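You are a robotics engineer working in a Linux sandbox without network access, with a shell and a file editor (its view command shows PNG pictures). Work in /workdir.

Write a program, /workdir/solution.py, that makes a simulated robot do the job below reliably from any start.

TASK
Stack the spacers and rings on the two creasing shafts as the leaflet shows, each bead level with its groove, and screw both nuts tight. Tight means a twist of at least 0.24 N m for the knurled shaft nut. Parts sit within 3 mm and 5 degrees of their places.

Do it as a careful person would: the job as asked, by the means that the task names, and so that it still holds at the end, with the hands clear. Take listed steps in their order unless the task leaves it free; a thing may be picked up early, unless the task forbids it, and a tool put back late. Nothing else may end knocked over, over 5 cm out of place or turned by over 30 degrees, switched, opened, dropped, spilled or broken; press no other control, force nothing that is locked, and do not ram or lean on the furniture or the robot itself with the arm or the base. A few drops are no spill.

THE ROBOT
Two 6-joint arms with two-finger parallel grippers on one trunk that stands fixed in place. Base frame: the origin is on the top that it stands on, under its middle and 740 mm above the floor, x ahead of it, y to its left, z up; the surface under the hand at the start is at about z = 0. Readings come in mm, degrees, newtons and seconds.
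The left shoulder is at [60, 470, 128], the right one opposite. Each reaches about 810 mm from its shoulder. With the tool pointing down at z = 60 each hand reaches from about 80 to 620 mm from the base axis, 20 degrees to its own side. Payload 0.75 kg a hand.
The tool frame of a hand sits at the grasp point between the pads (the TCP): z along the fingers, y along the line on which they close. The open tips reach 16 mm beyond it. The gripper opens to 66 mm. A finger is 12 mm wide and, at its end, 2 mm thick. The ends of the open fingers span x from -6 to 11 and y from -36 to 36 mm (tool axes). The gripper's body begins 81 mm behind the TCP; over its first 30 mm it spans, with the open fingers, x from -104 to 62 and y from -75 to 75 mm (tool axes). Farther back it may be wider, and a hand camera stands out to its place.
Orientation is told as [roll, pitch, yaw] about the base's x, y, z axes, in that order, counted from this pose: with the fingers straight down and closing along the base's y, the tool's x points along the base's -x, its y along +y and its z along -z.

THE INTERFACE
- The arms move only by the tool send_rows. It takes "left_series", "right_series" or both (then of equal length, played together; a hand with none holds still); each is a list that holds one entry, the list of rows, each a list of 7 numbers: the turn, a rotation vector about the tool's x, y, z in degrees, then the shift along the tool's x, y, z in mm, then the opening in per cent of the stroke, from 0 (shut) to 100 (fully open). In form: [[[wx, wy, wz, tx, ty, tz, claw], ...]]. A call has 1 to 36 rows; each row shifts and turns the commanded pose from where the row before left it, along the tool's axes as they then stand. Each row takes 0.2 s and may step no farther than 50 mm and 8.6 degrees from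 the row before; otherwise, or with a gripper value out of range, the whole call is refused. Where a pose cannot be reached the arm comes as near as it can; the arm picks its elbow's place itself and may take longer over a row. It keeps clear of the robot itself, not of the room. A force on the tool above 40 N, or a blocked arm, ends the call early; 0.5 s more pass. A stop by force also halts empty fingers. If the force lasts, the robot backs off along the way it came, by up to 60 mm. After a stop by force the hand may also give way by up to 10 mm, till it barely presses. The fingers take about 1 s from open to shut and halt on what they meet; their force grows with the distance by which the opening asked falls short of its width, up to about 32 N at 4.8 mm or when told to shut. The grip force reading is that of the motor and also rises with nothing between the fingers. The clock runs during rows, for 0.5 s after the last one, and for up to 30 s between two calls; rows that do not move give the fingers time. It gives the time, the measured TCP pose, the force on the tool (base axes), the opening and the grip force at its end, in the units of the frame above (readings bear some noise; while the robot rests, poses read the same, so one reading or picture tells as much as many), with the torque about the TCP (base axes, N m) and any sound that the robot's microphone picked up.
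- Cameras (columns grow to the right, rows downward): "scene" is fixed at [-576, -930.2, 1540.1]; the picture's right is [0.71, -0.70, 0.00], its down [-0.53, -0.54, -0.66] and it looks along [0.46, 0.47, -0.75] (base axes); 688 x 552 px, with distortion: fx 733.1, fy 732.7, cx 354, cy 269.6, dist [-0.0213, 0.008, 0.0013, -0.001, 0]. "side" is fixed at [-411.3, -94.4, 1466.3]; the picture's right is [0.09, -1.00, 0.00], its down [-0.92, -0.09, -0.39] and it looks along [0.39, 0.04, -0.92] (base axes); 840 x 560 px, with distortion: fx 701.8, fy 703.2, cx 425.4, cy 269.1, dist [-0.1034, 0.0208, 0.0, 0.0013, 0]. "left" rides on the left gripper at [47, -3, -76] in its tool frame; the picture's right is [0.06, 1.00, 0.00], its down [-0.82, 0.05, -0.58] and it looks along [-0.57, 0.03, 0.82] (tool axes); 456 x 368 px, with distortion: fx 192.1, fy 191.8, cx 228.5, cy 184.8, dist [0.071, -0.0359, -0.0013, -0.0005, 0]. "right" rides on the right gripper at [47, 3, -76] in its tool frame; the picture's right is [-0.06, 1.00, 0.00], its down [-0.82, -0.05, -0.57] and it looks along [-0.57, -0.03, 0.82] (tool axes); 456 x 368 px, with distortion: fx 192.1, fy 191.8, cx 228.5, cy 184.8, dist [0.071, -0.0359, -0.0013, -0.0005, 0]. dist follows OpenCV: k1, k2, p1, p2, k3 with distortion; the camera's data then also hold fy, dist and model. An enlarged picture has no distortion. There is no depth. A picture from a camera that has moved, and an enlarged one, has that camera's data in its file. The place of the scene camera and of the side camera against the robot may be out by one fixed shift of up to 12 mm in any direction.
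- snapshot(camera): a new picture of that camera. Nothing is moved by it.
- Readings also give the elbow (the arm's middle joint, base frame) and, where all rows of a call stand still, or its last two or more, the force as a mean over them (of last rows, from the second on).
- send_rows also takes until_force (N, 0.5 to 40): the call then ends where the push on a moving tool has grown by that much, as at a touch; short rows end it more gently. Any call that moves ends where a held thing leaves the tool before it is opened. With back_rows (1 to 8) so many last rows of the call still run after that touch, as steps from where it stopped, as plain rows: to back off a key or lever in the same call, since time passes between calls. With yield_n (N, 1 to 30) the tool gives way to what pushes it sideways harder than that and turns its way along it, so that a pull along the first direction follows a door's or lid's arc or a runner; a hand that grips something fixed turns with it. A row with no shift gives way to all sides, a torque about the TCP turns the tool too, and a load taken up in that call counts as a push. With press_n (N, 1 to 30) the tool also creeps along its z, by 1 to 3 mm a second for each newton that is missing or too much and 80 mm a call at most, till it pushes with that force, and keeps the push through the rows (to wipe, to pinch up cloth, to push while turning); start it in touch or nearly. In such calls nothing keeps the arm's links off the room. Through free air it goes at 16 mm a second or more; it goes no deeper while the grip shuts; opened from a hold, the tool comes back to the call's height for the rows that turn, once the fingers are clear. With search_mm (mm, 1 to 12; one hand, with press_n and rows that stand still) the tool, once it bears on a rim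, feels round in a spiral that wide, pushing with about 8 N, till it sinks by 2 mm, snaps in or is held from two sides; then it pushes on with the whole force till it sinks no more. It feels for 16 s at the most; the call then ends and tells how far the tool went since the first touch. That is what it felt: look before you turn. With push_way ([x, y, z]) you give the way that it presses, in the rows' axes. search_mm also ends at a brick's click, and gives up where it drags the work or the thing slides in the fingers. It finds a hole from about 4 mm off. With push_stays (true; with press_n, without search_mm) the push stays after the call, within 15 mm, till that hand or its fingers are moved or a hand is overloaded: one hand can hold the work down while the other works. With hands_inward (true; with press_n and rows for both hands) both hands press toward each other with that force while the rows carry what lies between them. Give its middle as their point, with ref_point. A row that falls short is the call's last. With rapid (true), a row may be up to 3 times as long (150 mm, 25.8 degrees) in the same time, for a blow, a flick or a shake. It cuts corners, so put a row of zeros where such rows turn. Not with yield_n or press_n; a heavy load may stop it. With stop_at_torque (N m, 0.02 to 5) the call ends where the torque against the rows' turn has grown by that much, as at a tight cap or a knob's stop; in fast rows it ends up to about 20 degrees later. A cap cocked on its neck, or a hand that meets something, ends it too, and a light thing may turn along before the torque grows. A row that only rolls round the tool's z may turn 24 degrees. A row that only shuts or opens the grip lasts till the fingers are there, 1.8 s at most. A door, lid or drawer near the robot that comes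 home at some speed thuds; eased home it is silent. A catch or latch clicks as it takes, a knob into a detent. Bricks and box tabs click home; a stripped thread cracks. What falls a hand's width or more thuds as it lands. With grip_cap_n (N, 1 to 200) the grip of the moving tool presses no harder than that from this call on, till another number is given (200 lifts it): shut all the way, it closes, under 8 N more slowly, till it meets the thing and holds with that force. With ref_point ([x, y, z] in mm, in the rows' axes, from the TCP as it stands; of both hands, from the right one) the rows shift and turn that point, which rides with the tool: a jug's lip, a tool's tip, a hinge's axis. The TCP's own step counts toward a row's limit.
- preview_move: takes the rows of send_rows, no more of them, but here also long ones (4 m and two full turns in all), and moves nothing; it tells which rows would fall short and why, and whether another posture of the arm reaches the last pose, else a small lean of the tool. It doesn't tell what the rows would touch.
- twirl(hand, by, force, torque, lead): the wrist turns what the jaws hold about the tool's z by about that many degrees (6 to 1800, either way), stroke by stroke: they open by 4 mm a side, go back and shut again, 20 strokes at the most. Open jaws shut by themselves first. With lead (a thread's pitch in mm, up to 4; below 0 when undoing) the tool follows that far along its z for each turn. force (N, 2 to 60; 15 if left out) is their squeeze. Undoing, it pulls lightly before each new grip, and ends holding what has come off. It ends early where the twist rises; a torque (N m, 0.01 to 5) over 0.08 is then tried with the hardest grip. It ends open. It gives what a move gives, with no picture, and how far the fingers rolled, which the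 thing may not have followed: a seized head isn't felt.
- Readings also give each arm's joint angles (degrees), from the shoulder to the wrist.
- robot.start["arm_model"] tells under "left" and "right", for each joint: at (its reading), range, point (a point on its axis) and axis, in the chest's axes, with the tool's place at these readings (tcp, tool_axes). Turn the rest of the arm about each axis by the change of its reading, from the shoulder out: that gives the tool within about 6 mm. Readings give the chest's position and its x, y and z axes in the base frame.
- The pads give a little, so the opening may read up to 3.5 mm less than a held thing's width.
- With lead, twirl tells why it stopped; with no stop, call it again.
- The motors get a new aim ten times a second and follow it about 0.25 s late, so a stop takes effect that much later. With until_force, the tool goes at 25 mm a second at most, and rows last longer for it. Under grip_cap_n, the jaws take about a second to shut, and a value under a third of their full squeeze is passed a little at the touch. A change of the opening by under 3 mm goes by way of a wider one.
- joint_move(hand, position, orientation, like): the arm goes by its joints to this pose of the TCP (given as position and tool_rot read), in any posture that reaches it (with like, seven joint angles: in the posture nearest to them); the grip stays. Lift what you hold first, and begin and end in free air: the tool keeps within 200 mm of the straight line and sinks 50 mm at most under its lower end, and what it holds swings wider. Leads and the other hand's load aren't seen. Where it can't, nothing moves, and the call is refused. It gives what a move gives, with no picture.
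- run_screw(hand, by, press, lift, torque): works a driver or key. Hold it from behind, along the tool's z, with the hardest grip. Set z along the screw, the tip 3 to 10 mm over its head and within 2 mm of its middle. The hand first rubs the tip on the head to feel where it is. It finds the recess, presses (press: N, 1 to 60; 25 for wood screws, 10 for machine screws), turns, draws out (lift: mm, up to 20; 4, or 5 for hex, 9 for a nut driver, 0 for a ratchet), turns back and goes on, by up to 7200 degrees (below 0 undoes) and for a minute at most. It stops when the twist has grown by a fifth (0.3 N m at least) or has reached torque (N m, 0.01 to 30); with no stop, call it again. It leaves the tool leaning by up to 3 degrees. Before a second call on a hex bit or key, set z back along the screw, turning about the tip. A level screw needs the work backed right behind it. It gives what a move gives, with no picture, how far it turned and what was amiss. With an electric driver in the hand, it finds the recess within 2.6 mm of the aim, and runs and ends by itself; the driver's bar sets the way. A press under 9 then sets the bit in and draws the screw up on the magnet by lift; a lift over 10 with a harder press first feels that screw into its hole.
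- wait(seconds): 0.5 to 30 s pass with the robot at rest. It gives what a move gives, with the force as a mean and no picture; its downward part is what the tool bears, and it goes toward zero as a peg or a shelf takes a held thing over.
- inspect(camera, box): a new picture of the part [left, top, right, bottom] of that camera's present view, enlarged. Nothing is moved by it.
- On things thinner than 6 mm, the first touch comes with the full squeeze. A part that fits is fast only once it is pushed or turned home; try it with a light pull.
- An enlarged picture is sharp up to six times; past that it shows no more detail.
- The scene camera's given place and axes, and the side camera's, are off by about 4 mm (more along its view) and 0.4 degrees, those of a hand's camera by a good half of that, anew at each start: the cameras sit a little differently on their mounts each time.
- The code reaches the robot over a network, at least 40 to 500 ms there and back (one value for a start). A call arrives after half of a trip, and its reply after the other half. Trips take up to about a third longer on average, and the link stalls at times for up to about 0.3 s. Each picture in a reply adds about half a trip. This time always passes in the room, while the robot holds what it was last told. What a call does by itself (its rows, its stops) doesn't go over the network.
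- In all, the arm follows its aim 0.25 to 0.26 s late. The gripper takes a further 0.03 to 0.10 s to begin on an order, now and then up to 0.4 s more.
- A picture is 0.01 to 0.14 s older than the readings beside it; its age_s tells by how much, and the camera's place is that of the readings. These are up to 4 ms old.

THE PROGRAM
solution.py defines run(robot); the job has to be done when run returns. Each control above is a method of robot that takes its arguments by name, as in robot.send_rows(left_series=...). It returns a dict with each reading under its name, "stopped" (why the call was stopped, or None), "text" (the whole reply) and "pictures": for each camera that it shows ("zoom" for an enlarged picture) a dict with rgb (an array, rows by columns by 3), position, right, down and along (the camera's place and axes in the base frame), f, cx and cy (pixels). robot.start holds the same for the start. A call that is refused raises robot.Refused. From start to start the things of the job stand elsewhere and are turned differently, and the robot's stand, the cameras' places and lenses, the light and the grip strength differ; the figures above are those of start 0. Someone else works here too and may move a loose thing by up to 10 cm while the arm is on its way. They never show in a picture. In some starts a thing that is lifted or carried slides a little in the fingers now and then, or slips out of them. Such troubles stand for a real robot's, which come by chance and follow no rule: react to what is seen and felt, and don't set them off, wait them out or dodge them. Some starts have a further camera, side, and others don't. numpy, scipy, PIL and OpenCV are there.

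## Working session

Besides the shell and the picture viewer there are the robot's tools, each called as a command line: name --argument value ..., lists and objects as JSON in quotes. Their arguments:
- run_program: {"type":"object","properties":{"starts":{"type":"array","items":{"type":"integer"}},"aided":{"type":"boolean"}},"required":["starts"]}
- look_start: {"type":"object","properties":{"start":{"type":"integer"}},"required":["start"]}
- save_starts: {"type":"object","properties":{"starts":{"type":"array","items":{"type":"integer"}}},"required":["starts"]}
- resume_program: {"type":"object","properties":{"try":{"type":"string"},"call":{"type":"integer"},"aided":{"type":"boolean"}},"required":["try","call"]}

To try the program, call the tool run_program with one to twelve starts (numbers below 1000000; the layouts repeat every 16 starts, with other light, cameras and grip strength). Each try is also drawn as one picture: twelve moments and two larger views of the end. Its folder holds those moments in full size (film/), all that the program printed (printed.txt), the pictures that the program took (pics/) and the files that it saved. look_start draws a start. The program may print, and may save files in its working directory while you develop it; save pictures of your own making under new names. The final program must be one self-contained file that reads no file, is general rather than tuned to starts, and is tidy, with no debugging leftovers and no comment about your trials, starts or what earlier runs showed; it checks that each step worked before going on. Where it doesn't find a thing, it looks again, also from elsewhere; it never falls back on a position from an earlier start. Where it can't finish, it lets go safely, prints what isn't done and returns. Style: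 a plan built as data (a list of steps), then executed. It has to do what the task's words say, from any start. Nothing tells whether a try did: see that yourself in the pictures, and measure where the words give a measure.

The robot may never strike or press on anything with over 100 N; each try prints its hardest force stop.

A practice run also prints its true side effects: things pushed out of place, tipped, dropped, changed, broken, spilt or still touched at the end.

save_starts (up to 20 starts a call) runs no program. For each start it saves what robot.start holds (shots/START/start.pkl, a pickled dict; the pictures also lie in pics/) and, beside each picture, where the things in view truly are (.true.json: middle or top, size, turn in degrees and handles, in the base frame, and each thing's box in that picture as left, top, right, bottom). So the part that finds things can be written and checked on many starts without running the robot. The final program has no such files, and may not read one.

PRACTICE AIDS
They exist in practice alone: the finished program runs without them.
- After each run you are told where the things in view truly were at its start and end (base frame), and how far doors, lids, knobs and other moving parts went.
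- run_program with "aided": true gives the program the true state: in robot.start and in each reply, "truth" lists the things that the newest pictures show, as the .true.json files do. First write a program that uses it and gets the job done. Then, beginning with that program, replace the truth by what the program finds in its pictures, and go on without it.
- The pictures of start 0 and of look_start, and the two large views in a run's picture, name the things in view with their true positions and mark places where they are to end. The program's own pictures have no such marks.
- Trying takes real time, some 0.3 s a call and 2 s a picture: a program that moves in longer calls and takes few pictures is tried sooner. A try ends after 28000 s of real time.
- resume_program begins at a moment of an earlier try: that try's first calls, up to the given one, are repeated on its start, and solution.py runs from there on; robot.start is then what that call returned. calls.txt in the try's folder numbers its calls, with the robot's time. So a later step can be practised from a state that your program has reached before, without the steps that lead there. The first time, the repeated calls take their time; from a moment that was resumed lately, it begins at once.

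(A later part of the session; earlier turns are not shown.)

```bash
cd /workdir; cat src/a_geom.py src/b_vision.py
```

```text
import cv2
import numpy as np
from scipy import ndimage, optimize

# ---------------------------------------------------------------- rigid motions

UP = np.array([0.0, 0.0, 1.0])
DOWNWARD = np.diag([-1.0, 1.0, -1.0])


def unit(v):
    return v / np.linalg.norm(v, axis=-1, keepdims=True)


def turn(vector):
    """Rotation matrix of a rotation vector in degrees."""
    return cv2.Rodrigues(np.radians(np.asarray(vector, float)))[0]


def turn_of(matrix):
    """Rotation vector, in degrees, of a rotation matrix."""
    return np.degrees(cv2.Rodrigues(np.ascontiguousarray(matrix))[0].ravel())


def squared_up(axes):
    u, _, vt = np.linalg.svd(axes)
    return u @ vt


def frame(place=(0, 0, 0), axes=None):
    pose = np.eye(4)
    pose[:3, 3] = place
    if axes is not None:
        pose[:3, :3] = axes
    return pose


def spot(place, heading=0.0):
    """An upright pose, turned to a heading in degrees."""
    return frame(place, turn([0, 0, heading]))


def heading_of(pose):
    return float(np.degrees(np.arctan2(-pose[0, 1], pose[1, 1])))


def raised(pose, by):
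    return frame(by * UP) @ pose


def nudge(step):
    """Pose of a step given as three turns in degrees and three shifts."""
    return frame(step[3:], turn(step[:3]))


def step_of(pose):
    return np.r_[turn_of(pose[:3, :3]), pose[:3, 3]]


def inverse(pose):
    return frame(-pose[:3, :3].T @ pose[:3, 3], pose[:3, :3].T)


def carry(pose, points):
    return np.asarray(points, float) @ pose[:3, :3].T + pose[:3, 3]


def from_angles(roll, pitch, yaw):
    return turn([0, 0, yaw]) @ turn([0, pitch, 0]) @ turn([roll, 0, 0]) @ DOWNWARD


def swing(a, b):
    """The shortest rotation that takes direction a to direction b."""
    axis = np.cross(a, b)
    size = np.linalg.norm(axis)
    if size < 1e-9:
        return np.eye(3)
    return turn(axis / size * np.degrees(np.arctan2(size, a @ b)))


def hoop(radius, count):
    """Points on a level circle round the origin."""
    a = (np.arange(count) + 0.5) * 2 * np.pi / count
    return radius * np.c_[np.cos(a), np.sin(a), 0 * a]


def drum(foot, radius, height):
    return np.vstack([hoop(radius, 16) + foot + level * UP for level in (0, height)])


# ---------------------------------------------------------------- pictures and shape fitting

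class View:
    """An enlarged (distortion-free) picture, its camera pose and its edge strengths."""

    def __init__(self, picture, pose=None):
        self.rgb = np.asarray(picture["rgb"])
        self.f = float(picture["f"])
        self.centre = np.array([picture["cx"], picture["cy"]], float)
        self.size = np.array(self.rgb.shape[1::-1])
        self.pose = camera_pose(picture) if pose is None else pose
        self.hidden = np.zeros(self.rgb.shape[:2], np.uint8)
        self.slopes = {}

    @property
    def place(self):
        return self.pose[:3, 3]

    def project(self, points):
        local = carry(inverse(self.pose), points)
        return local[..., :2] / np.maximum(local[..., 2:], 1.0) * self.f + self.centre

    def rays(self, pixels):
        flat = (np.asarray(pixels, float) - self.centre) / self.f
        return np.concatenate([flat, np.ones_like(flat[..., :1])], -1) @ self.pose[:3, :3].T

    def shows(self, pixels, margin=2):
        inside = np.all((pixels > margin) & (pixels < self.size - 1 - margin), -1)
        at = np.clip(np.round(pixels), 0, self.size - 1).astype(int)
        return inside & (self.hidden[at[..., 1], at[..., 0]] == 0)

    def hide(self, points, margin=2.0):
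        """Leave out the part of the picture that the hull of these points covers."""
        hull = cv2.convexHull(np.clip(self.project(points), -5000, 5000).astype(np.int32))
        cv2.fillConvexPoly(self.hidden, hull, 1)
        cv2.polylines(self.hidden, [hull], True, 1, max(1, int(2 * margin * self.f / 180)))

    def slope(self, blur):
        """Colour structure tensor (xx, xy, yy) of the picture at a blur in pixels."""
        if blur not in self.slopes:
            colour = cv2.GaussianBlur(shades(self.rgb), (0, 0), blur)
            gx = cv2.Sobel(colour, cv2.CV_32F, 1, 0, scale=(blur + 0.5) / 4)
            gy = cv2.Sobel(colour, cv2.CV_32F, 0, 1, scale=(blur + 0.5) / 4)
            self.slopes[blur] = np.dstack([(gx * gx).sum(2), (gx * gy).sum(2), (gy * gy).sum(2)])
        return self.slopes[blur]

    def edge_strength(self, pixels, normals, blur):
        """Contrast across the given normals, at pixels of shape (points, samples, 2)."""
        tensor = sample(self.slope(blur), pixels)
        nx, ny = normals[:, None, 0], normals[:, None, 1]
        across = tensor[..., 0] * nx * nx + 2 * tensor[..., 1] * nx * ny + tensor[..., 2] * ny * ny
        along = tensor[..., 0] + tensor[..., 2] - across
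        return np.sqrt(np.maximum(across - 3 * along, 0))


def camera_pose(picture):
    axes = np.column_stack([picture["right"], picture["down"], picture["along"]])
    return frame(picture["position"], squared_up(axes))


class Lens:
    """Tells which box of a camera's plain picture shows given points."""

    def __init__(self, picture):
        self.size = np.array(picture["rgb"].shape[1::-1], float)
        self.f, self.centre = picture["f"], np.array([picture["cx"], picture["cy"]])
        self.bend = picture.get("dist", (0.0,))[0]

    def box(self, local=None):
        """A box of the picture's own proportions round points in the camera's frame, or all of it."""
        middle, half = self.size / 2, self.size / 2
        if local is not None:
            flat = np.clip(local[:, :2] / np.maximum(local[:, 2:], 1.0), -1.3, 1.3)
            pixels = flat * (1 + self.bend * (flat * flat).sum(1, keepdims=True)) * self.f + self.centre
            half = half * np.clip((np.ptp(pixels, axis=0) / self.size).max(), 1 / 6, 1)
            middle = np.clip((pixels.min(0) + pixels.max(0)) / 2, half, self.size - half)
        return [int(round(value)) for value in (*(middle - half), *(middle + half))]


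def shades(rgb):
    """Log brightness and two colour opponents, all little affected by shadow and exposure."""
    log = np.log(rgb.astype(np.float32) + 25)
    r, g, b = log[..., 0], log[..., 1], log[..., 2]
    return np.dstack([(r + g + b) / 3, 1.6 * (r - g), 0.6 * (r + g - 2 * b)])


def sample(image, pixels):
    pixels = np.asarray(pixels, np.float32)
    return cv2.remap(image, pixels[..., 0], pixels[..., 1], cv2.INTER_LINEAR)


class Shape:
    """Edges of a rigid thing made of upright tubes and boxes, in its own frame."""

    def __init__(self):
        self.points, self.tangents, self.weights = np.zeros((0, 3)), np.zeros((0, 3)), np.zeros(0)
        self.tubes, self.boxes, self.flanks = [], [], []

    def edge(self, points, tangents, weight):
        self.points = np.vstack([self.points, points])
        self.tangents = np.vstack([self.tangents, tangents])
        self.weights = np.r_[self.weights, np.full(len(points), float(weight))]

    def circle(self, xy, z, radius, count, weight=1.0):
        self.edge(hoop(radius, count) + (*xy, z), np.cross(UP, hoop(1, count)), weight)

    def line(self, a, b, count, weight=1.0):
        a, b = np.array(a, float), np.array(b, float)
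        share = (np.arange(count)[:, None] + 0.5) / count
        self.edge(a + share * (b - a), np.tile(unit(b - a), (count, 1)), weight)

    def rectangle(self, half, z, gap, weight=1.0):
        corners = [(half[0] * i, half[1] * j, z) for i, j in ((1, 1), (-1, 1), (-1, -1), (1, -1))]
        for a, b in zip(corners, corners[1:] + corners[:1]):
            self.line(a, b, int(np.linalg.norm(np.subtract(a, b)) / gap), weight)

    def tube(self, xy, z0, z1, radius, bore=0.0, flank=0):
        self.tubes.append((np.array(xy, float), z0, z1, radius, bore))
        if flank:
            self.flanks.append((np.array(xy, float), z0, z1, radius, flank))

    def outline(self, eye):
        """All edge points for this eye point, and which of them the shape itself leaves in sight."""
        points, tangents, weights = [self.points], [self.tangents], [self.weights]
        for xy, z0, z1, radius, count in self.flanks:
            away = eye[:2] - xy
            spread = np.arccos(min(1.0, radius / np.linalg.norm(away)))
            z = z0 + (z1 - z0) * (np.arange(count) + 0.5) / count
            for a in np.arctan2(away[1], away[0]) + np.array([spread, -spread]):
                points.append(np.c_[np.tile(xy + radius * np.array([np.cos(a), np.sin(a)]), (count, 1)), z])
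                tangents.append(np.tile(UP, (count, 1)))
                weights.append(np.ones(count))
        points = np.vstack(points)
        return points, np.vstack(tangents), np.concatenate(weights), ~self.blocks(points, eye)

    def blocks(self, points, eye, skin=0.35):
        """Whether the lines from the points to the eye pass through the shape."""
        way = eye - points
        way[np.abs(way) < 1e-9] = 1e-9
        blocked = np.zeros(len(points), bool)

        def slab(axis, low, high):
            a, b = (low + skin - points[:, axis]) / way[:, axis], (high - skin - points[:, axis]) / way[:, axis]
            return np.minimum(a, b), np.maximum(a, b)

        def barrel(xy, radius):
            off, flat = points[:, :2] - xy, way[:, :2]
            a, b = (flat * flat).sum(1), (off * flat).sum(1)
            root = np.sqrt(np.maximum(b * b - a * ((off * off).sum(1) - radius ** 2), 0))
            return (-b - root) / a, (-b + root) / a

        for xy, z0, z1, radius, bore in self.tubes:
            (a, b), (c, d) = slab(2, z0, z1), barrel(xy, radius - skin)
            enter, leave = np.maximum(np.maximum(a, c), 0), np.minimum(np.minimum(b, d), 1)
            hit = enter < leave
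            if bore:
                c, d = barrel(xy, bore + skin)
                hit &= (enter < c) | (leave > d)
            blocked |= hit
        for low, high in self.boxes:
            spans = np.array([slab(i, low[i], high[i]) for i in range(3)])
            blocked |= np.maximum(spans[:, 0].max(0), 0) < np.minimum(spans[:, 1].min(0), 1)
        return blocked


def edges_in(view, shape, pose):
    """The shape's edge points that the view shows: local points, pixels, normals, weights."""
    points, tangents, weights, free = shape.outline(carry(inverse(pose), view.place))
    pixels = view.project(carry(pose, points))
    run = view.project(carry(pose, points + 0.1 * tangents)) - pixels + 1e-9
    keep = free & view.shows(pixels)
    return points[keep], pixels[keep], unit(run[keep] @ [[0, 1], [-1, 0]]), weights[keep]


CLEAR_EDGE = 0.06


def edge_offsets(view, pixels, normals, reach):
    """For each point, the way along its normal to the likeliest edge, and how clear that is."""
    steps = np.linspace(-reach, reach, int(4 * reach) + 1)
    strength = view.edge_strength(pixels[:, None] + steps[:, None] * normals[:, None], normals, 0.7)
    before, here, after = strength[:, :-2], strength[:, 1:-1], strength[:, 2:]
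    clear = here ** 2 / (here ** 2 + CLEAR_EDGE ** 2) * ((here >= before) & (here > after))
    best = (clear * here ** 0.3 * np.exp(-2 * (steps[1:-1] / reach) ** 2)).argmax(1)
    at = np.arange(len(best)), best
    bend = np.minimum(before[at] - 2 * here[at] + after[at], -1e-9)
    between = np.clip(0.5 * (before[at] - after[at]) / bend, -0.5, 0.5)
    return steps[best + 1] + between * (steps[1] - steps[0]), clear[at]


class Fit:
    def __init__(self, pose, score, count, sureness):
        self.pose, self.score, self.count, self.sureness = pose, score, count, sureness


def fit_shape(views, shape, pose, doubt, expected=None, reaches=(6, 4, 3, 2, 2)):
    """Draws the shape onto the edges in the views.

    doubt is the spread (six steps in the shape's frame) or the covariance of the expected pose.
    The fit's score is the share of the shape's visible edges that the pictures bear out.
    """
    expected = pose if expected is None else expected
    doubt = np.asarray(doubt, float)
    prior = np.diag(doubt ** -2.0) if doubt.ndim == 1 else np.linalg.inv(doubt)
    score, count, sureness = 0.0, 0, np.zeros((6, 6))
    for reach in reaches:
        found = []
        for view in views:
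            points, pixels, normals, weights = edges_in(view, shape, pose)
            if len(points):
                offsets, clear = edge_offsets(view, pixels, normals, reach * max(1.0, view.f / 500))
                found.append((view, points, pixels + offsets[:, None] * normals, normals, weights, clear))
        if not found:
            return Fit(pose, 0.0, 0, sureness)
        for _ in range(3):
            sureness, pull, borne, total = np.zeros((6, 6)), np.zeros(6), 0.0, 0.0
            for view, points, targets, normals, weights, clear in found:
                relative = inverse(view.pose) @ pose
                local = carry(relative, points)
                flat = local[:, :2] / local[:, 2:]
                grain = max(1.0, view.f / 500)
                miss = ((targets - flat * view.f - view.centre) * normals).sum(1) / grain
                push = np.c_[normals, -(normals * flat).sum(1)] * view.f / grain / local[:, 2:] @ relative[:3, :3]
                rows = np.c_[np.radians(np.cross(points, push)), push]
                trust = weights * clear / (1 + (miss / (0.25 * reach)) ** 2) ** 2
                sureness += rows.T @ (rows * trust[:, None])
                pull += rows.T @ (trust * miss)
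                borne += (weights * clear * np.exp(-0.5 * (miss / 0.9) ** 2)).sum()
                total += weights.sum()
            off = step_of(inverse(expected) @ pose)
            pose = pose @ nudge(np.linalg.solve(sureness + prior, pull - prior @ off))
        score, count = borne / total, sum(len(entry[1]) for entry in found)
    return Fit(pose, score, count, sureness)


def likely_poses(view, shape, poses, reach, keep=3, blur=1.5):
    """Slides the shape, in each of the poses, over the picture; gives the best matches as poses."""
    side = np.arange(-reach, reach + 0.1, 1.3 * blur)
    shifts = np.stack(np.meshgrid(side, side), -1).reshape(-1, 2)
    found = []
    for pose in poses:
        _, pixels, normals, weights = edges_in(view, shape, pose)
        if len(pixels) < 10:
            continue
        thin = slice(None, None, 1 + len(pixels) // 160)
        at = pixels[thin, None] + shifts
        strength = view.edge_strength(at, normals[thin], blur)
        clear = strength / (strength + 2 * CLEAR_EDGE) * view.shows(at)
        match = (weights[thin] @ clear / weights[thin].sum()).reshape(len(side), -1)
        peaks = np.flatnonzero(match == ndimage.maximum_filter(match, 5))
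        middle = pixels.mean(0)
        for peak in peaks[np.argsort(-match.flat[peaks])[:keep]]:
            found.append((match.flat[peak], pose, middle, shifts[peak]))
    best = []
    for _, pose, middle, shift in sorted(found, key=lambda entry: -entry[0])[:keep]:
        axes = swing(unit(view.rays(middle)), unit(view.rays(middle + shift)))
        best.append(frame(view.place - axes @ view.place, axes) @ pose)
    return best


def best_fit(view, shape, expected, doubt, slack, variants=()):
    """The best fit of a shape that may be slack mm, or one of the variants, off its expected pose."""
    middle = carry(expected, shape.points.mean(0))
    per_mm = view.f / np.linalg.norm(middle - view.place)
    reach = slack * per_mm
    guesses = likely_poses(view, shape, [expected, *variants], reach, 3 + len(variants) // 3, max(1.5, reach / 24))
    first = float(np.clip(2 * per_mm, 4, 9))
    fits = [fit_shape([view], shape, guess, doubt, expected, (first, 0.7 * first, 3, 2, 2))
            for guess in [expected] + guesses]
    return max(fits, key=lambda fit: fit.score)


def spread_about(pivot, degrees, mm):
    """Covariance of a pose that may be turned about the pivot (given in its own frame) and shifted."""
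    lever = np.eye(6)
    lever[3:, :3] = np.radians(np.cross(pivot, np.eye(3))).T
    return lever @ np.diag([degrees ** 2] * 3 + [mm ** 2] * 3) @ lever.T


JOLTS = ([(a, b, 0, 0, 0, 0) for a in (-6, -3, 0, 3, 6) for b in (-6, -3, 0, 3, 6)]
         + [(0, 0, spin, 0, 0, lift) for spin in (-9, -4, 0, 4, 9) for lift in (-12, 0, 12)])


def wide_fit(view, shape, expected):
    """The best fit of an upright shape seen by a camera that may be degrees and centimetres off its pose."""
    doubt = spread_about(carry(inverse(expected), view.place), 6, 20)
    variants = [frame(view.place + lift * UP) @ spot((0, 0, 0), spin) @ frame(-view.place) @ expected
                for spin in np.arange(-14, 15, 3.5) for lift in (-12, 2, 16)]
    best = best_fit(view, shape, expected, doubt, 65, variants)
    for _ in range(4):   # jolt the fit out of a match of only some of its edges
        fit = max((fit_shape([view], shape, best.pose @ nudge(jolt), doubt, expected, (9, 6, 4, 3, 2, 2))
                   for jolt in JOLTS), key=lambda fit: fit.score)
        if fit.score < best.score + 0.01:
            break
        best = fit
    return best
```

```bash
cd /workdir; cat src/c_things.py
```

```text
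# ---------------------------------------------------------------- the things and how to find them

class Toppled(Shape):
    """Edges of a kind of part that lies on its side along x."""

    def __init__(self, kind):
        super().__init__()
        self.fall = frame(kind.radius * UP, turn([0, 90, 0])) @ frame(-kind.height / 2 * UP)
        for z in (0, kind.height):
            self.circle((0, 0), z, kind.face, 48)
            self.circle((0, 0), z, kind.bore, 24, 0.5)
        self.tube((0, 0), 0, kind.height, kind.face, kind.bore, flank=kind.height // 2)

    def outline(self, eye):
        points, tangents, weights, free = super().outline(carry(inverse(self.fall), eye))
        return carry(self.fall, points), tangents @ self.fall[:3, :3].T, weights, free


class Standing:
    """How a kind of part looks on end: its edges, its extent, points on its top and the band they lie in."""

    least_score = 0.35

    def __init__(self, kind):
        self.shape, self.reach, self.top, self.headings = kind.shape, kind.radius, kind.height, (0,)
        self.band, self.levels = (kind.bore, kind.face), ((kind.height, 0.6), (0, 0.4))
        self.skin = np.vstack([hoop(kind.bore + share * (kind.face - kind.bore), 24) + kind.height * UP
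                               for share in (0.3, 0.7)])


class Lying:
    """The same for a part on its side, whose plain outline is more easily mistaken."""

    least_score = 0.45

    def __init__(self, kind):
        self.shape, self.headings = Toppled(kind), range(0, 180, 15)
        self.reach, self.top = np.hypot(kind.radius, kind.height / 2), 2 * kind.radius
        self.band, self.levels = (0, min(kind.face, kind.height / 2 + 3)), ((kind.radius, 1.0),)
        barrel = np.vstack([hoop(kind.face, 20) + share * kind.height * UP for share in np.linspace(0.15, 0.85, 6)])
        self.skin = carry(self.shape.fall, barrel[barrel[:, 0] < -0.4 * kind.face])


class Kind:
    """A sort of part: sizes in mm, and its colour as two opponents against a neutral grey."""

    def __init__(self, height, radius, face, bore, tint):
        self.height, self.radius, self.face, self.bore = height, radius, face, bore
        self.tint = np.array(tint, float)
        self.shape = Shape()
        self.add_to(self.shape, (0, 0), 0, 48)
        self.standing, self.lying = Standing(self), Lying(self)

    def add_to(self, shape, xy, foot, count):
        top = foot + self.height
        shape.circle(xy, top, self.face, count)
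        shape.circle(xy, top, self.bore, count * 2 // 3)
        shape.circle(xy, foot, self.face, count, 0.3)
        shape.tube(xy, foot, top, self.face, self.bore, flank=self.height // 6)


KINDS = {
    "red spacer": Kind(10, 17.0, 16.8, 10.3, (1.17, 0.51)),
    "blue spacer": Kind(14, 17.0, 16.8, 10.3, (-0.39, -0.53)),
    "green spacer": Kind(20, 17.0, 16.8, 10.3, (-0.69, 0.11)),
    "orange spacer": Kind(24, 17.0, 16.8, 10.3, (0.63, 0.82)),
    "purple spacer": Kind(34, 17.0, 16.8, 10.3, (0.39, -0.38)),
    "silver spacer": Kind(42, 17.0, 16.8, 10.3, (0.0, 0.0)),
    "brass bead ring": Kind(14, 26.5, 24.8, 10.3, (0.31, 0.86)),
    "black groove ring": Kind(22, 25.0, 24.8, 10.3, (-0.02, -0.07)),
    "knurled nut": Kind(15, 18.0, 17.6, 6.2, (0.0, 0.0)),
}
NUT = "knurled nut"
BENCH_TINT = np.array([0.21, 0.27])

SHAFTS = {"bead": np.array([0.0, 55.1]), "groove": np.array([0.0, -55.1])}
COLLAR_TOP, SHOULDER, TIP = 39.7, 146.0, 168.7
THREAD, PITCH = 158.0, 1.5   # a loose nut slides over the tip until its foot is at THREAD
PLATE, BLOCK = (35.7, 117.8, 7.6), (31.2, 87.8, 26.2)
BOARD = np.array([[0, 210, 2], [0, -210, 2], [148, -210, 259], [148, 210, 259]], float)


def fixture_shape(stacks):
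    """The bolted plate with its two shafts, and the parts (name, level of foot) in stacks on them."""
    shape = Shape()
    for (x, y, z), weight in ((PLATE, 1.0), (BLOCK, 0.5)):
        shape.rectangle((x, y), z, 6, weight)
        shape.boxes.append(((-x, -y, -5), (x, y, z)))
    for xy in ((20, 103), (-20, 103), (20, -103), (-20, -103)):
        shape.circle(xy, 9.1, 7.05, 12)
    for shaft, xy in SHAFTS.items():
        shape.circle(xy, 39.4, 18.9, 28)
        shape.tube(xy, 20, 39.4, 18.9)
        level = COLLAR_TOP
        for name, foot in stacks.get(shaft, ()):
            KINDS[name].add_to(shape, xy, foot, 24)
            level = foot + KINDS[name].height
        shape.tube(xy, 20, 141, 9.7)
        shape.tube(xy, 141, SHOULDER, 8.0)
        shape.tube(xy, SHOULDER, TIP, 5.0)
        if level < 134:
            shape.flanks.append((xy, level, 140, 9.73, int((140 - level) / 7)))
        shape.tube(xy, SHOULDER, 166, 5.8, flank=4)
        shape.circle(xy, TIP, 5.05, 20, 1.5)
    return shape


def leaflet_shape():
    shape = Shape()
    for a, b in zip(BOARD, np.roll(BOARD, 1, 0)):
        shape.line(a, b, 30)
    return shape


def grid(xs, ys, z=0.0):
    x, y = np.meshgrid(xs, ys, indexing="ij")
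    return np.stack([x, y, np.full(x.shape, float(z))], -1)


def neutral_shades(view):
    """The picture's shades, with the colour cast taken out by way of the brown bench top."""
    colour = shades(view.rgb)
    pixels = view.project(grid(np.arange(-40, 400, 12), np.arange(-440, 441, 12))).reshape(-1, 2)
    pixels = pixels[view.shows(pixels)]
    if len(pixels) > 20:
        seen = sample(colour, pixels[None])[0]
        brown = seen[np.linalg.norm(seen[:, 1:] - BENCH_TINT, axis=1) < 0.25]
        if len(brown) > 10:
            colour = colour - np.r_[np.median(brown[:, 0]), np.median(brown[:, 1:], 0) - BENCH_TINT]
    return colour.astype(np.float32)


def likeness(kind, colour, rgb):
    """How well each pixel's colour fits the kind, from 0 to 1. Glare washes a colour out."""
    tint = colour[..., 1:]
    size = np.linalg.norm(kind.tint)
    glare = np.clip((rgb.max(-1) - 225.0) / 25, 0, 1)
    share = np.clip(tint @ kind.tint / max(size, 0.2) ** 2, 0.55 * (1 - glare), 1.5)
    miss = np.linalg.norm(tint - share[..., None] * kind.tint, axis=-1) / (0.13 + 0.07 * size + 0.1 * glare)
    fits = np.exp(-0.5 * miss ** 4)
    if kind is KINDS["black groove ring"]:
        fits *= 1 - glare
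    return fits.astype(np.float32)


def find_on_bench(view, shape, mask, inside, outside, xs, ys, yaws):
    """Finds an upright thing by where the mask covers its inside points and not the outside ones."""
    places = grid(xs, ys).reshape(-1, 1, 3)
    mask = cv2.GaussianBlur(mask.astype(np.float32), (0, 0), 1.0)
    guesses = []
    for yaw in yaws:
        axes = turn([0, 0, yaw])
        cover = [sample(mask, view.project(places + points @ axes.T)).mean(1) for points in (inside, outside)]
        match = cover[0] - cover[1]
        guesses.append((match.max(), frame(places[match.argmax(), 0], axes)))
    fits = []
    for _, guess in sorted(guesses, key=lambda entry: -entry[0])[:3]:
        for pose in likely_poses(view, shape, [guess], 8, keep=2):
            fits.append(fit_shape([view], shape, pose, (0.4, 0.4, 10, 30, 30, 8), guess, (8, 6, 4, 3, 2, 2)))
    return max(fits, key=lambda fit: fit.score, default=None)


def find_fixture(view):
    green = neutral_shades(view)[..., 1] < -0.1
    inside = grid((-26, 0, 26), np.linspace(-108, 108, 11), 12).reshape(-1, 3)
    outside = np.vstack([grid((-52, 52), np.linspace(-108, 108, 7), 12).reshape(-1, 3),
                         grid((-26, 0, 26), (-134, 134), 12).reshape(-1, 3)])
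    return find_on_bench(view, fixture_shape({}), green, inside, outside,
                         np.arange(70, 330, 5), np.arange(-160, 161, 5), np.arange(-40, 41, 4))


def find_leaflet(view):
    colour = neutral_shades(view)
    white = (colour[..., 0] > 0.3) & (colour[..., 1] < 0.15)
    middle = BOARD.mean(0)
    rim = leaflet_shape().points[::2] - middle
    return find_on_bench(view, leaflet_shape(), white, middle + 0.93 * rim, middle + 1.07 * rim,
                         np.arange(250, 480, 8), np.arange(-260, 261, 8), np.arange(-24, 25, 3))


class Part:
    """A loose part over a place on the bench; the heading is that of its axis, if it lies on its side."""

    def __init__(self, name, place, score=1.0, form=None, heading=0.0):
        self.name, self.kind, self.form = name, KINDS[name], form or KINDS[name].standing
        self.place, self.heading, self.score = place, heading, score

    @property
    def lies(self):
        return self.form is self.kind.lying

    def move_to(self, pose):
        self.place, self.heading = pose[:3, 3], heading_of(pose) if self.lies else self.heading


def find_kind(view, name, form, fits, xs, ys, doubt):
    """Candidates for such a part in this form, at the places where the colour fits best."""
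    spread = np.hypot(*np.mgrid[-26:27, -26:27]) * (xs[1] - xs[0])
    inside = (spread >= form.band[0]) & (spread < form.band[1])
    around = (spread > form.reach + 2) & (spread < form.reach + 9)
    kernel = (inside / inside.sum() - 0.7 * around / around.sum()).astype(np.float32)
    match = sum(share * cv2.filter2D(sample(fits, view.project(grid(xs, ys, z))), -1, kernel) for z, share in form.levels)
    peaks = np.argwhere((match == ndimage.maximum_filter(match, 21)) & (match > 0.28))
    for i, j in sorted(peaks, key=lambda peak: -match[tuple(peak)])[:6]:
        place = np.array([xs[i], ys[j], 0])
        per_mm = view.f / np.linalg.norm(place - view.place)
        reaches = np.clip(np.array([3, 2, 1.2, 1.2]) * per_mm, 1.5, 6)
        guesses = [spot(place, heading) for heading in form.headings]
        for pose in likely_poses(view, form.shape, guesses, 7 * per_mm + 2, 2 + len(guesses) // 4, 1.0 + (per_mm > 1.2)):
            fit = fit_shape([view], form.shape, pose, doubt, spot(place, heading_of(pose)), reaches)
            pixels = view.project(carry(fit.pose, form.skin))
            shown = view.shows(pixels)
            if shown.mean() > 0.57:
                part = Part(name, place, fit.score * sample(fits, pixels[None, shown]).mean(), form)
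                part.move_to(fit.pose)
                yield part


def find_parts(view, middle, half, doubt, fallen=()):
    """The parts on the bench within half of middle, the surest first. Those named as fallen may lie on their sides."""
    colour = neutral_shades(view)
    xs, ys = (np.arange(m - h - 30, m + h + 30, 1.5) for m, h in zip(middle, half))
    found = []
    for name, kind in KINDS.items():
        fits = likeness(kind, colour, view.rgb) * (view.hidden == 0)
        for form in (kind.standing, kind.lying)[:1 + (name in fallen)]:
            found += find_kind(view, name, form, fits, xs, ys, doubt)
    parts = []
    for part in sorted(found, key=lambda part: -part.score):
        top = view.project(part.place + part.form.top * UP)
        width = 22 * view.f / np.linalg.norm(part.place - view.place)
        if part.score > part.form.least_score and all(
                np.linalg.norm(top - view.project(other.place + other.form.top * UP)) > width for other in parts):
            parts.append(part)
    return parts
```

```bash
cd /workdir; cat src/d_arm.py
```

```text
# ---------------------------------------------------------------- the arms

JOINTS = [0, 1, 3, 4, 5, 6]
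PLAY = np.array([0.27, 1.1, 0.36, 0.27, 0.3, 0.14])   # how far each joint's aim can turn while friction holds it
SAG = np.array([0.0, -0.7, -0.4, 0.0, 0.0, 0.0])
LIKELY_ERRORS = np.array([2, 1.5, 1.5, 4, 4, 6, 9, 9, 3])
STROKE, WRIST, BASE_ROOM = 66.0, 200.0, 142.0
TOUCH = 12.0   # an upward force reading that friction alone does not reach
LEAN_BACK = -16.5   # with the upper arm leant back no farther, the elbow stays over the arm's base and off any wall


class Trouble(Exception):
    """A step did not work out."""


class Chain:
    """An arm's joints as the robot describes them."""

    def __init__(self, model, chest):
        self.at = np.array(model["at"])[JOINTS]
        self.range = np.array(model["range"])[JOINTS]
        self.points = np.array(model["point"])[JOINTS] + chest
        self.axes = unit(np.array(model["axis"])[JOINTS])
        self.home = frame(np.array(model["tcp"]) + chest, squared_up(np.array(model["tool_axes"]).T))
        self.shoulder = self.points[1]

    def links(self, q):
        """The tool's pose, and each joint's point and axis."""
        pose, points, axes = np.eye(4), [], []
        for point, axis, angle in zip(self.points, self.axes, q - self.at):
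            points.append(carry(pose, point))
            axes.append(pose[:3, :3] @ axis)
            rotation = turn(axis * angle)
            pose = pose @ frame(point - rotation @ point, rotation)
        return pose @ self.home, np.array(points), np.array(axes)

    def tool(self, q):
        return self.links(q)[0]

    def steps(self, path):
        """The tool's steps, each along its own axes, on a path of joint angles."""
        poses = [self.tool(q) for q in path]
        return np.array([step_of(inverse(a) @ b) for a, b in zip(poses, poses[1:])])

    def rows_between(self, a, b, degrees, mm):
        """How many rows of at most this turn and shift the way between two sets of joint angles takes."""
        steps = self.steps(np.linspace(a, b, 9))
        return 8 * np.linalg.norm(steps.reshape(-1, 2, 3) / [[degrees], [mm]], axis=2).max()

    def solve(self, pose, q):
        """The joint angles near q that bring the tool to the pose, or as near as they can."""
        q = np.array(q, float)
        for _ in range(25):
            now, points, axes = self.links(q)
            miss = np.r_[turn_of(pose[:3, :3] @ now[:3, :3].T), pose[:3, 3] - now[:3, 3]]
            rates = np.vstack([axes.T, np.radians(np.cross(axes, now[:3, 3] - points)).T])
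            step = np.linalg.solve(rates.T @ rates + 1e-4 * np.eye(6), rates.T @ miss)
            size = np.abs(step).max()
            q += step * min(1.0, 20 / max(size, 1e-9))
            if size < 2e-3:
                break
        return q


def finger_edges(width):
    shape = Shape()
    for k in (1, -1):
        near, far = (8.53, k * width / 2, 15.25), (-0.93, k * width / 2, 15.25)
        shape.line(near, far, 10, 2.0)
        shape.line(far, (-10.4, k * width / 2, -40), 30)
        shape.line((8.53, k * (width / 2 + 2.5), 15.25), (16.3, k * (width / 2 + 9.4), -15), 20)
    return shape


def finger_hull(width, k):
    corners = [(9, 0, 16), (9, 3, 16), (-1.5, 0, 16), (-1.5, 3, 16), (16.5, 0, -15), (16.5, 10, -15),
               (20, 0, -45), (-17, 0, -75), (20, 45, -45), (-17, 45, -75), (20, 70, -45)]
    return np.array([(x, k * (width / 2 + y), z) for x, y, z in corners])


class Arm:
    """One arm. Its poses are true ones: readings corrected by what its camera has shown."""

    def __init__(self, robot, name):
        self.robot, self.name = robot, name
        self.chain = Chain(robot.start["arm_model"][name], np.array(robot.start["chest position"]))
        self.side = np.sign(self.chain.shoulder[1])
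        self.lens = Lens(robot.start["pictures"][name])
        self.mount = inverse(self.reading_in(robot.start)) @ camera_pose(robot.start["pictures"][name])
        self.opening, self.span = STROKE, 0.0
        self.load, self.held, self.lean = None, np.eye(4), 0
        self.forget()
        self.read(robot.start)
        self.aim = self.q + SAG

    def forget(self):
        """Drop all corrections of the readings."""
        self.offsets, self.shift, self.sightings = np.zeros(6), np.zeros(3), []
        self.remount, self.touchup = np.eye(4), np.eye(4)

    def reading_in(self, reply):
        return frame(reply[self.name + "_position"], from_angles(*reply[self.name + "_tool_rot"]))

    def read(self, reply):
        self.reading = self.reading_in(reply)
        self.q = self.chain.solve(self.reading, np.array(reply[self.name + "_joint angles"])[JOINTS])
        self.width = reply[self.name + "_gripper_width"]
        self.force = np.array(reply[self.name + "_force"])
        self.twist = -np.array(reply[self.name + "_ft_torque"]) @ self.reading[:3, 2]

    def pose_at(self, q):
        return self.touchup @ frame(self.shift) @ self.chain.tool(q + self.offsets)

    @property
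    def pose(self):
        return self.pose_at(self.q)

    @property
    def foot(self):
        """The middle of the load's underside."""
        return (self.pose @ self.held)[:3, 3]

    def grip(self, span):
        """Shut the fingers on something this wide."""
        self.span = span
        self.set_opening(0)

    @property
    def holds(self):
        return abs(self.width - self.span) < 6

    def carrying(self, place, heading):
        """The hand's pose that sets the foot of its load upright at the place."""
        return spot(place, heading) @ inverse(self.held)

    def joints_for(self, pose, near=None):
        near = self.q if near is None else near
        return self.chain.solve(frame(-self.shift) @ inverse(self.touchup) @ pose, near + self.offsets) - self.offsets

    def tucked(self, pose, near):
        """Joint angles for the pose, with the tool leant inward about its point where the elbow needs that."""
        q = self.joints_for(pose, near)
        across = np.cross(UP, unit((pose[:3, 3] - self.chain.shoulder) * (1, 1, 0)))
        for _ in range(10):
            if q[1] > LEAN_BACK - 0.1:
                break
            pose = frame(pose[:3, 3], turn(min(1.3 * (LEAN_BACK - q[1]), 9) * across) @ pose[:3, :3])
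            q = self.joints_for(pose, q)
        return q

    def posture_for(self, pose, spare=8, exactly=False):
        """The joint angles, elbow up, that reach the pose with so many degrees of their ranges to spare, or None."""
        out = pose[:3, 3] - WRIST * pose[:3, 2] - self.chain.shoulder
        heading = np.degrees(np.arctan2(out[1], out[0]))
        roll = (heading_of(pose) - heading + 180) % 360 - 180
        q = self.tucked(pose, np.array([-self.side * heading, 0, 100, 0, 75, self.side * roll]))
        miss = np.abs(step_of(inverse(self.pose_at(q)) @ pose))
        reached = miss[0 if exactly else 3:].max() < 0.3 and q[1] > LEAN_BACK - 1
        inside = np.all((q > self.chain.range[:, 0] + spare) & (q < self.chain.range[:, 1] - spare))
        return q if reached and inside and q[2] > 20 + spare and q[4] > 10 + spare else None

    def lifted(self, pose, by):
        """The pose raised; a hand that leans in toward the arm's own base first backs out along its fingers."""
        out, back = (pose[:3, 3] - self.chain.shoulder) * (1, 1, 0), pose[:3, 2] / pose[2, 2] - UP
        slanted = min(by, 60) if np.linalg.norm(out) < BASE_ROOM and back @ out > 0 else 0
        return frame(by * UP + slanted * back) @ pose

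    def heading_to(self, place):
        out = place - self.chain.shoulder
        return np.degrees(np.arctan2(out[1], out[0]))

    def learn(self, sighting):
        """Fit the joints' offsets and the base's shift to all sightings of the fixture so far."""
        self.sightings.append(sighting)

        def misses(errors):
            return np.concatenate([errors / LIKELY_ERRORS] + [
                weight @ step_of(fixture @ frame(errors[6:]) @ self.chain.tool(q + errors[:6]) @ seen)
                for q, fixture, seen, weight in self.sightings])

        errors = optimize.least_squares(misses, np.r_[self.offsets, self.shift], loss="soft_l1", f_scale=2,
                                        x_scale=LIKELY_ERRORS, xtol=1e-3, ftol=1e-3).x
        self.offsets, self.shift, self.touchup = errors[:6], errors[6:], np.eye(4)

    def find_mount(self):
        """Find from the open fingers how the camera truly sits on the hand; tells whether it worked."""
        view = self.look()
        view.hidden[:] = 0
        shape, pose = finger_edges(self.width), self.pose
        fits = [fit_shape([view], shape, pose @ frame((x, y, z)), (0.25, 0.25, 0.25, 2, 2, 2), pose, (8, 5, 3, 2, 2))
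                for x in (-5, 0, 5) for y in (-5, -1.7, 1.7, 5) for z in (-4, 0, 4)]
        fit = max(fits, key=lambda fit: fit.score)
        if fit.score > 0.72:
            self.remount = inverse(fit.pose) @ pose @ self.remount
        return fit.score > 0.72

    def follow(self, path):
        """Lead the joints along the path, each aimed ahead by its sag and friction."""
        before = last = self.q
        lead, aims = self.aim - self.q - SAG, [self.aim]
        for q in path:
            lead = np.clip(lead + 3 * (q - last), -PLAY / 2, PLAY / 2)
            rows = int(self.chain.rows_between(aims[-1], q + SAG + lead, 8.4, 49)) + 1
            aims += list(np.linspace(aims[-1], q + SAG + lead, rows + 1)[1:])
            last = q
        steps = self.chain.steps(aims)
        for first in range(0, len(steps), 35):
            self.move(steps[first:first + 35])
        slid = (np.abs(self.q - before) > 0.08) & (np.abs(lead) > 0.499 * PLAY)
        lead = np.where(slid, lead, np.clip(aims[-1] - self.q - SAG, -PLAY / 2, PLAY / 2))
        self.aim = aims[-1] if self.presses else self.q + SAG + lead

    def series(self, steps):
        rows = [[round(float(value), 4) for value in (*step, 100 * self.opening / STROKE)] for step in steps]
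        return {self.name + "_series": [rows]}

    def would_reach(self, poses):
        """Whether the robot would let the hand pass through the poses."""
        aims = [self.aim] + [self.tucked(pose, self.q) for pose in poses]
        return "fall short" not in self.robot.preview_move(**self.series(self.chain.steps(aims)))["text"]

    def send(self, steps, **options):
        """Send steps as rows; gives why the call was stopped, if it was."""
        reply = self.robot.send_rows(**self.series(steps), **options)
        self.read(reply)
        if reply["stopped"] or "press_n" in options:
            self.aim = self.q + SAG
        return reply["stopped"]

    def move(self, steps):
        stopped = self.send(steps)
        if stopped:
            raise Trouble(stopped)

    def swing_to(self, goal):
        """Move by the joints, easing in and out."""
        self.follow([self.q + share * (goal - self.q) for share in eased(self.chain.rows_between(self.q, goal, 7, 36))])

    def slide(self, pose, pace=20.0):
        """Move the tool straight to the pose, at most pace mm a row."""
        start, path = self.pose, [self.q]
        spin, way = turn_of(start[:3, :3].T @ pose[:3, :3]), pose[:3, 3] - start[:3, 3]
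        for share in eased(max(np.linalg.norm(way) / pace, np.linalg.norm(spin) / 6)):
            between = frame(start[:3, 3] + share * way, start[:3, :3] @ turn(share * spin))
            path.append(self.tucked(between, path[-1]))
        self.follow(path[1:])

    @property
    def presses(self):
        return self.force[2] > TOUCH

    def settle(self, pose, within=0.9, tries=6):
        """Creep up on the pose until the readings agree with it, or the hand bears on something."""
        pose = self.pose_at(self.tucked(pose, self.q))
        for _ in range(tries):
            miss = step_of(inverse(self.pose) @ pose)
            if self.presses or max(np.linalg.norm(miss[3:]), np.linalg.norm(miss[:3])) < within:
                return
            self.slide(pose, 8)

    def roll(self, by, pace, forward=0.0, **options):
        """Turn the hand clockwise about its own axis, pace degrees a row; gives why it stopped, if it did."""
        count = max(1, int(np.ceil(abs(by) / pace)))
        step = np.array([0, 0, by, 0, 0, forward], float)
        stopped = self.send([step / count] * count, **options)
        if not stopped:
            self.aim = self.chain.solve(self.chain.tool(self.aim) @ nudge(step), self.q)
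        return stopped

    def feel_for_hole(self, way):
        """Press the load lightly this way and let the robot feel round for the hole."""
        self.send([np.zeros(6)] * 3, press_n=6, search_mm=4, push_way=(way @ self.pose[:3, :3]).round(3).tolist())

    def set_opening(self, width):
        self.opening = float(np.clip(width, 0, STROKE))
        self.send([np.zeros(6)])

    def look(self, points=None):
        """A picture from the hand, narrowed to the given points, with the fingers left out."""
        pose = self.pose
        local = None if points is None else carry(inverse(pose @ self.remount @ self.mount), points)
        picture = self.robot.inspect(camera=self.name, box=self.lens.box(local))["pictures"]["zoom"]
        view = View(picture, pose @ self.remount @ inverse(self.reading) @ camera_pose(picture))
        for k in (1, -1):
            view.hide(carry(pose, finger_hull(self.width, k)), 1.0)
        return view


def eased(rows):
    """Shares of a way that takes this many rows at full pace, with a soft start and end."""
    if rows <= 0.5:
        return np.ones(1)
    pace = np.r_[0.4, np.ones(int(np.ceil(rows)) - 1), 0.5, 0.15]
    return np.cumsum(pace) / pace.sum()
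```

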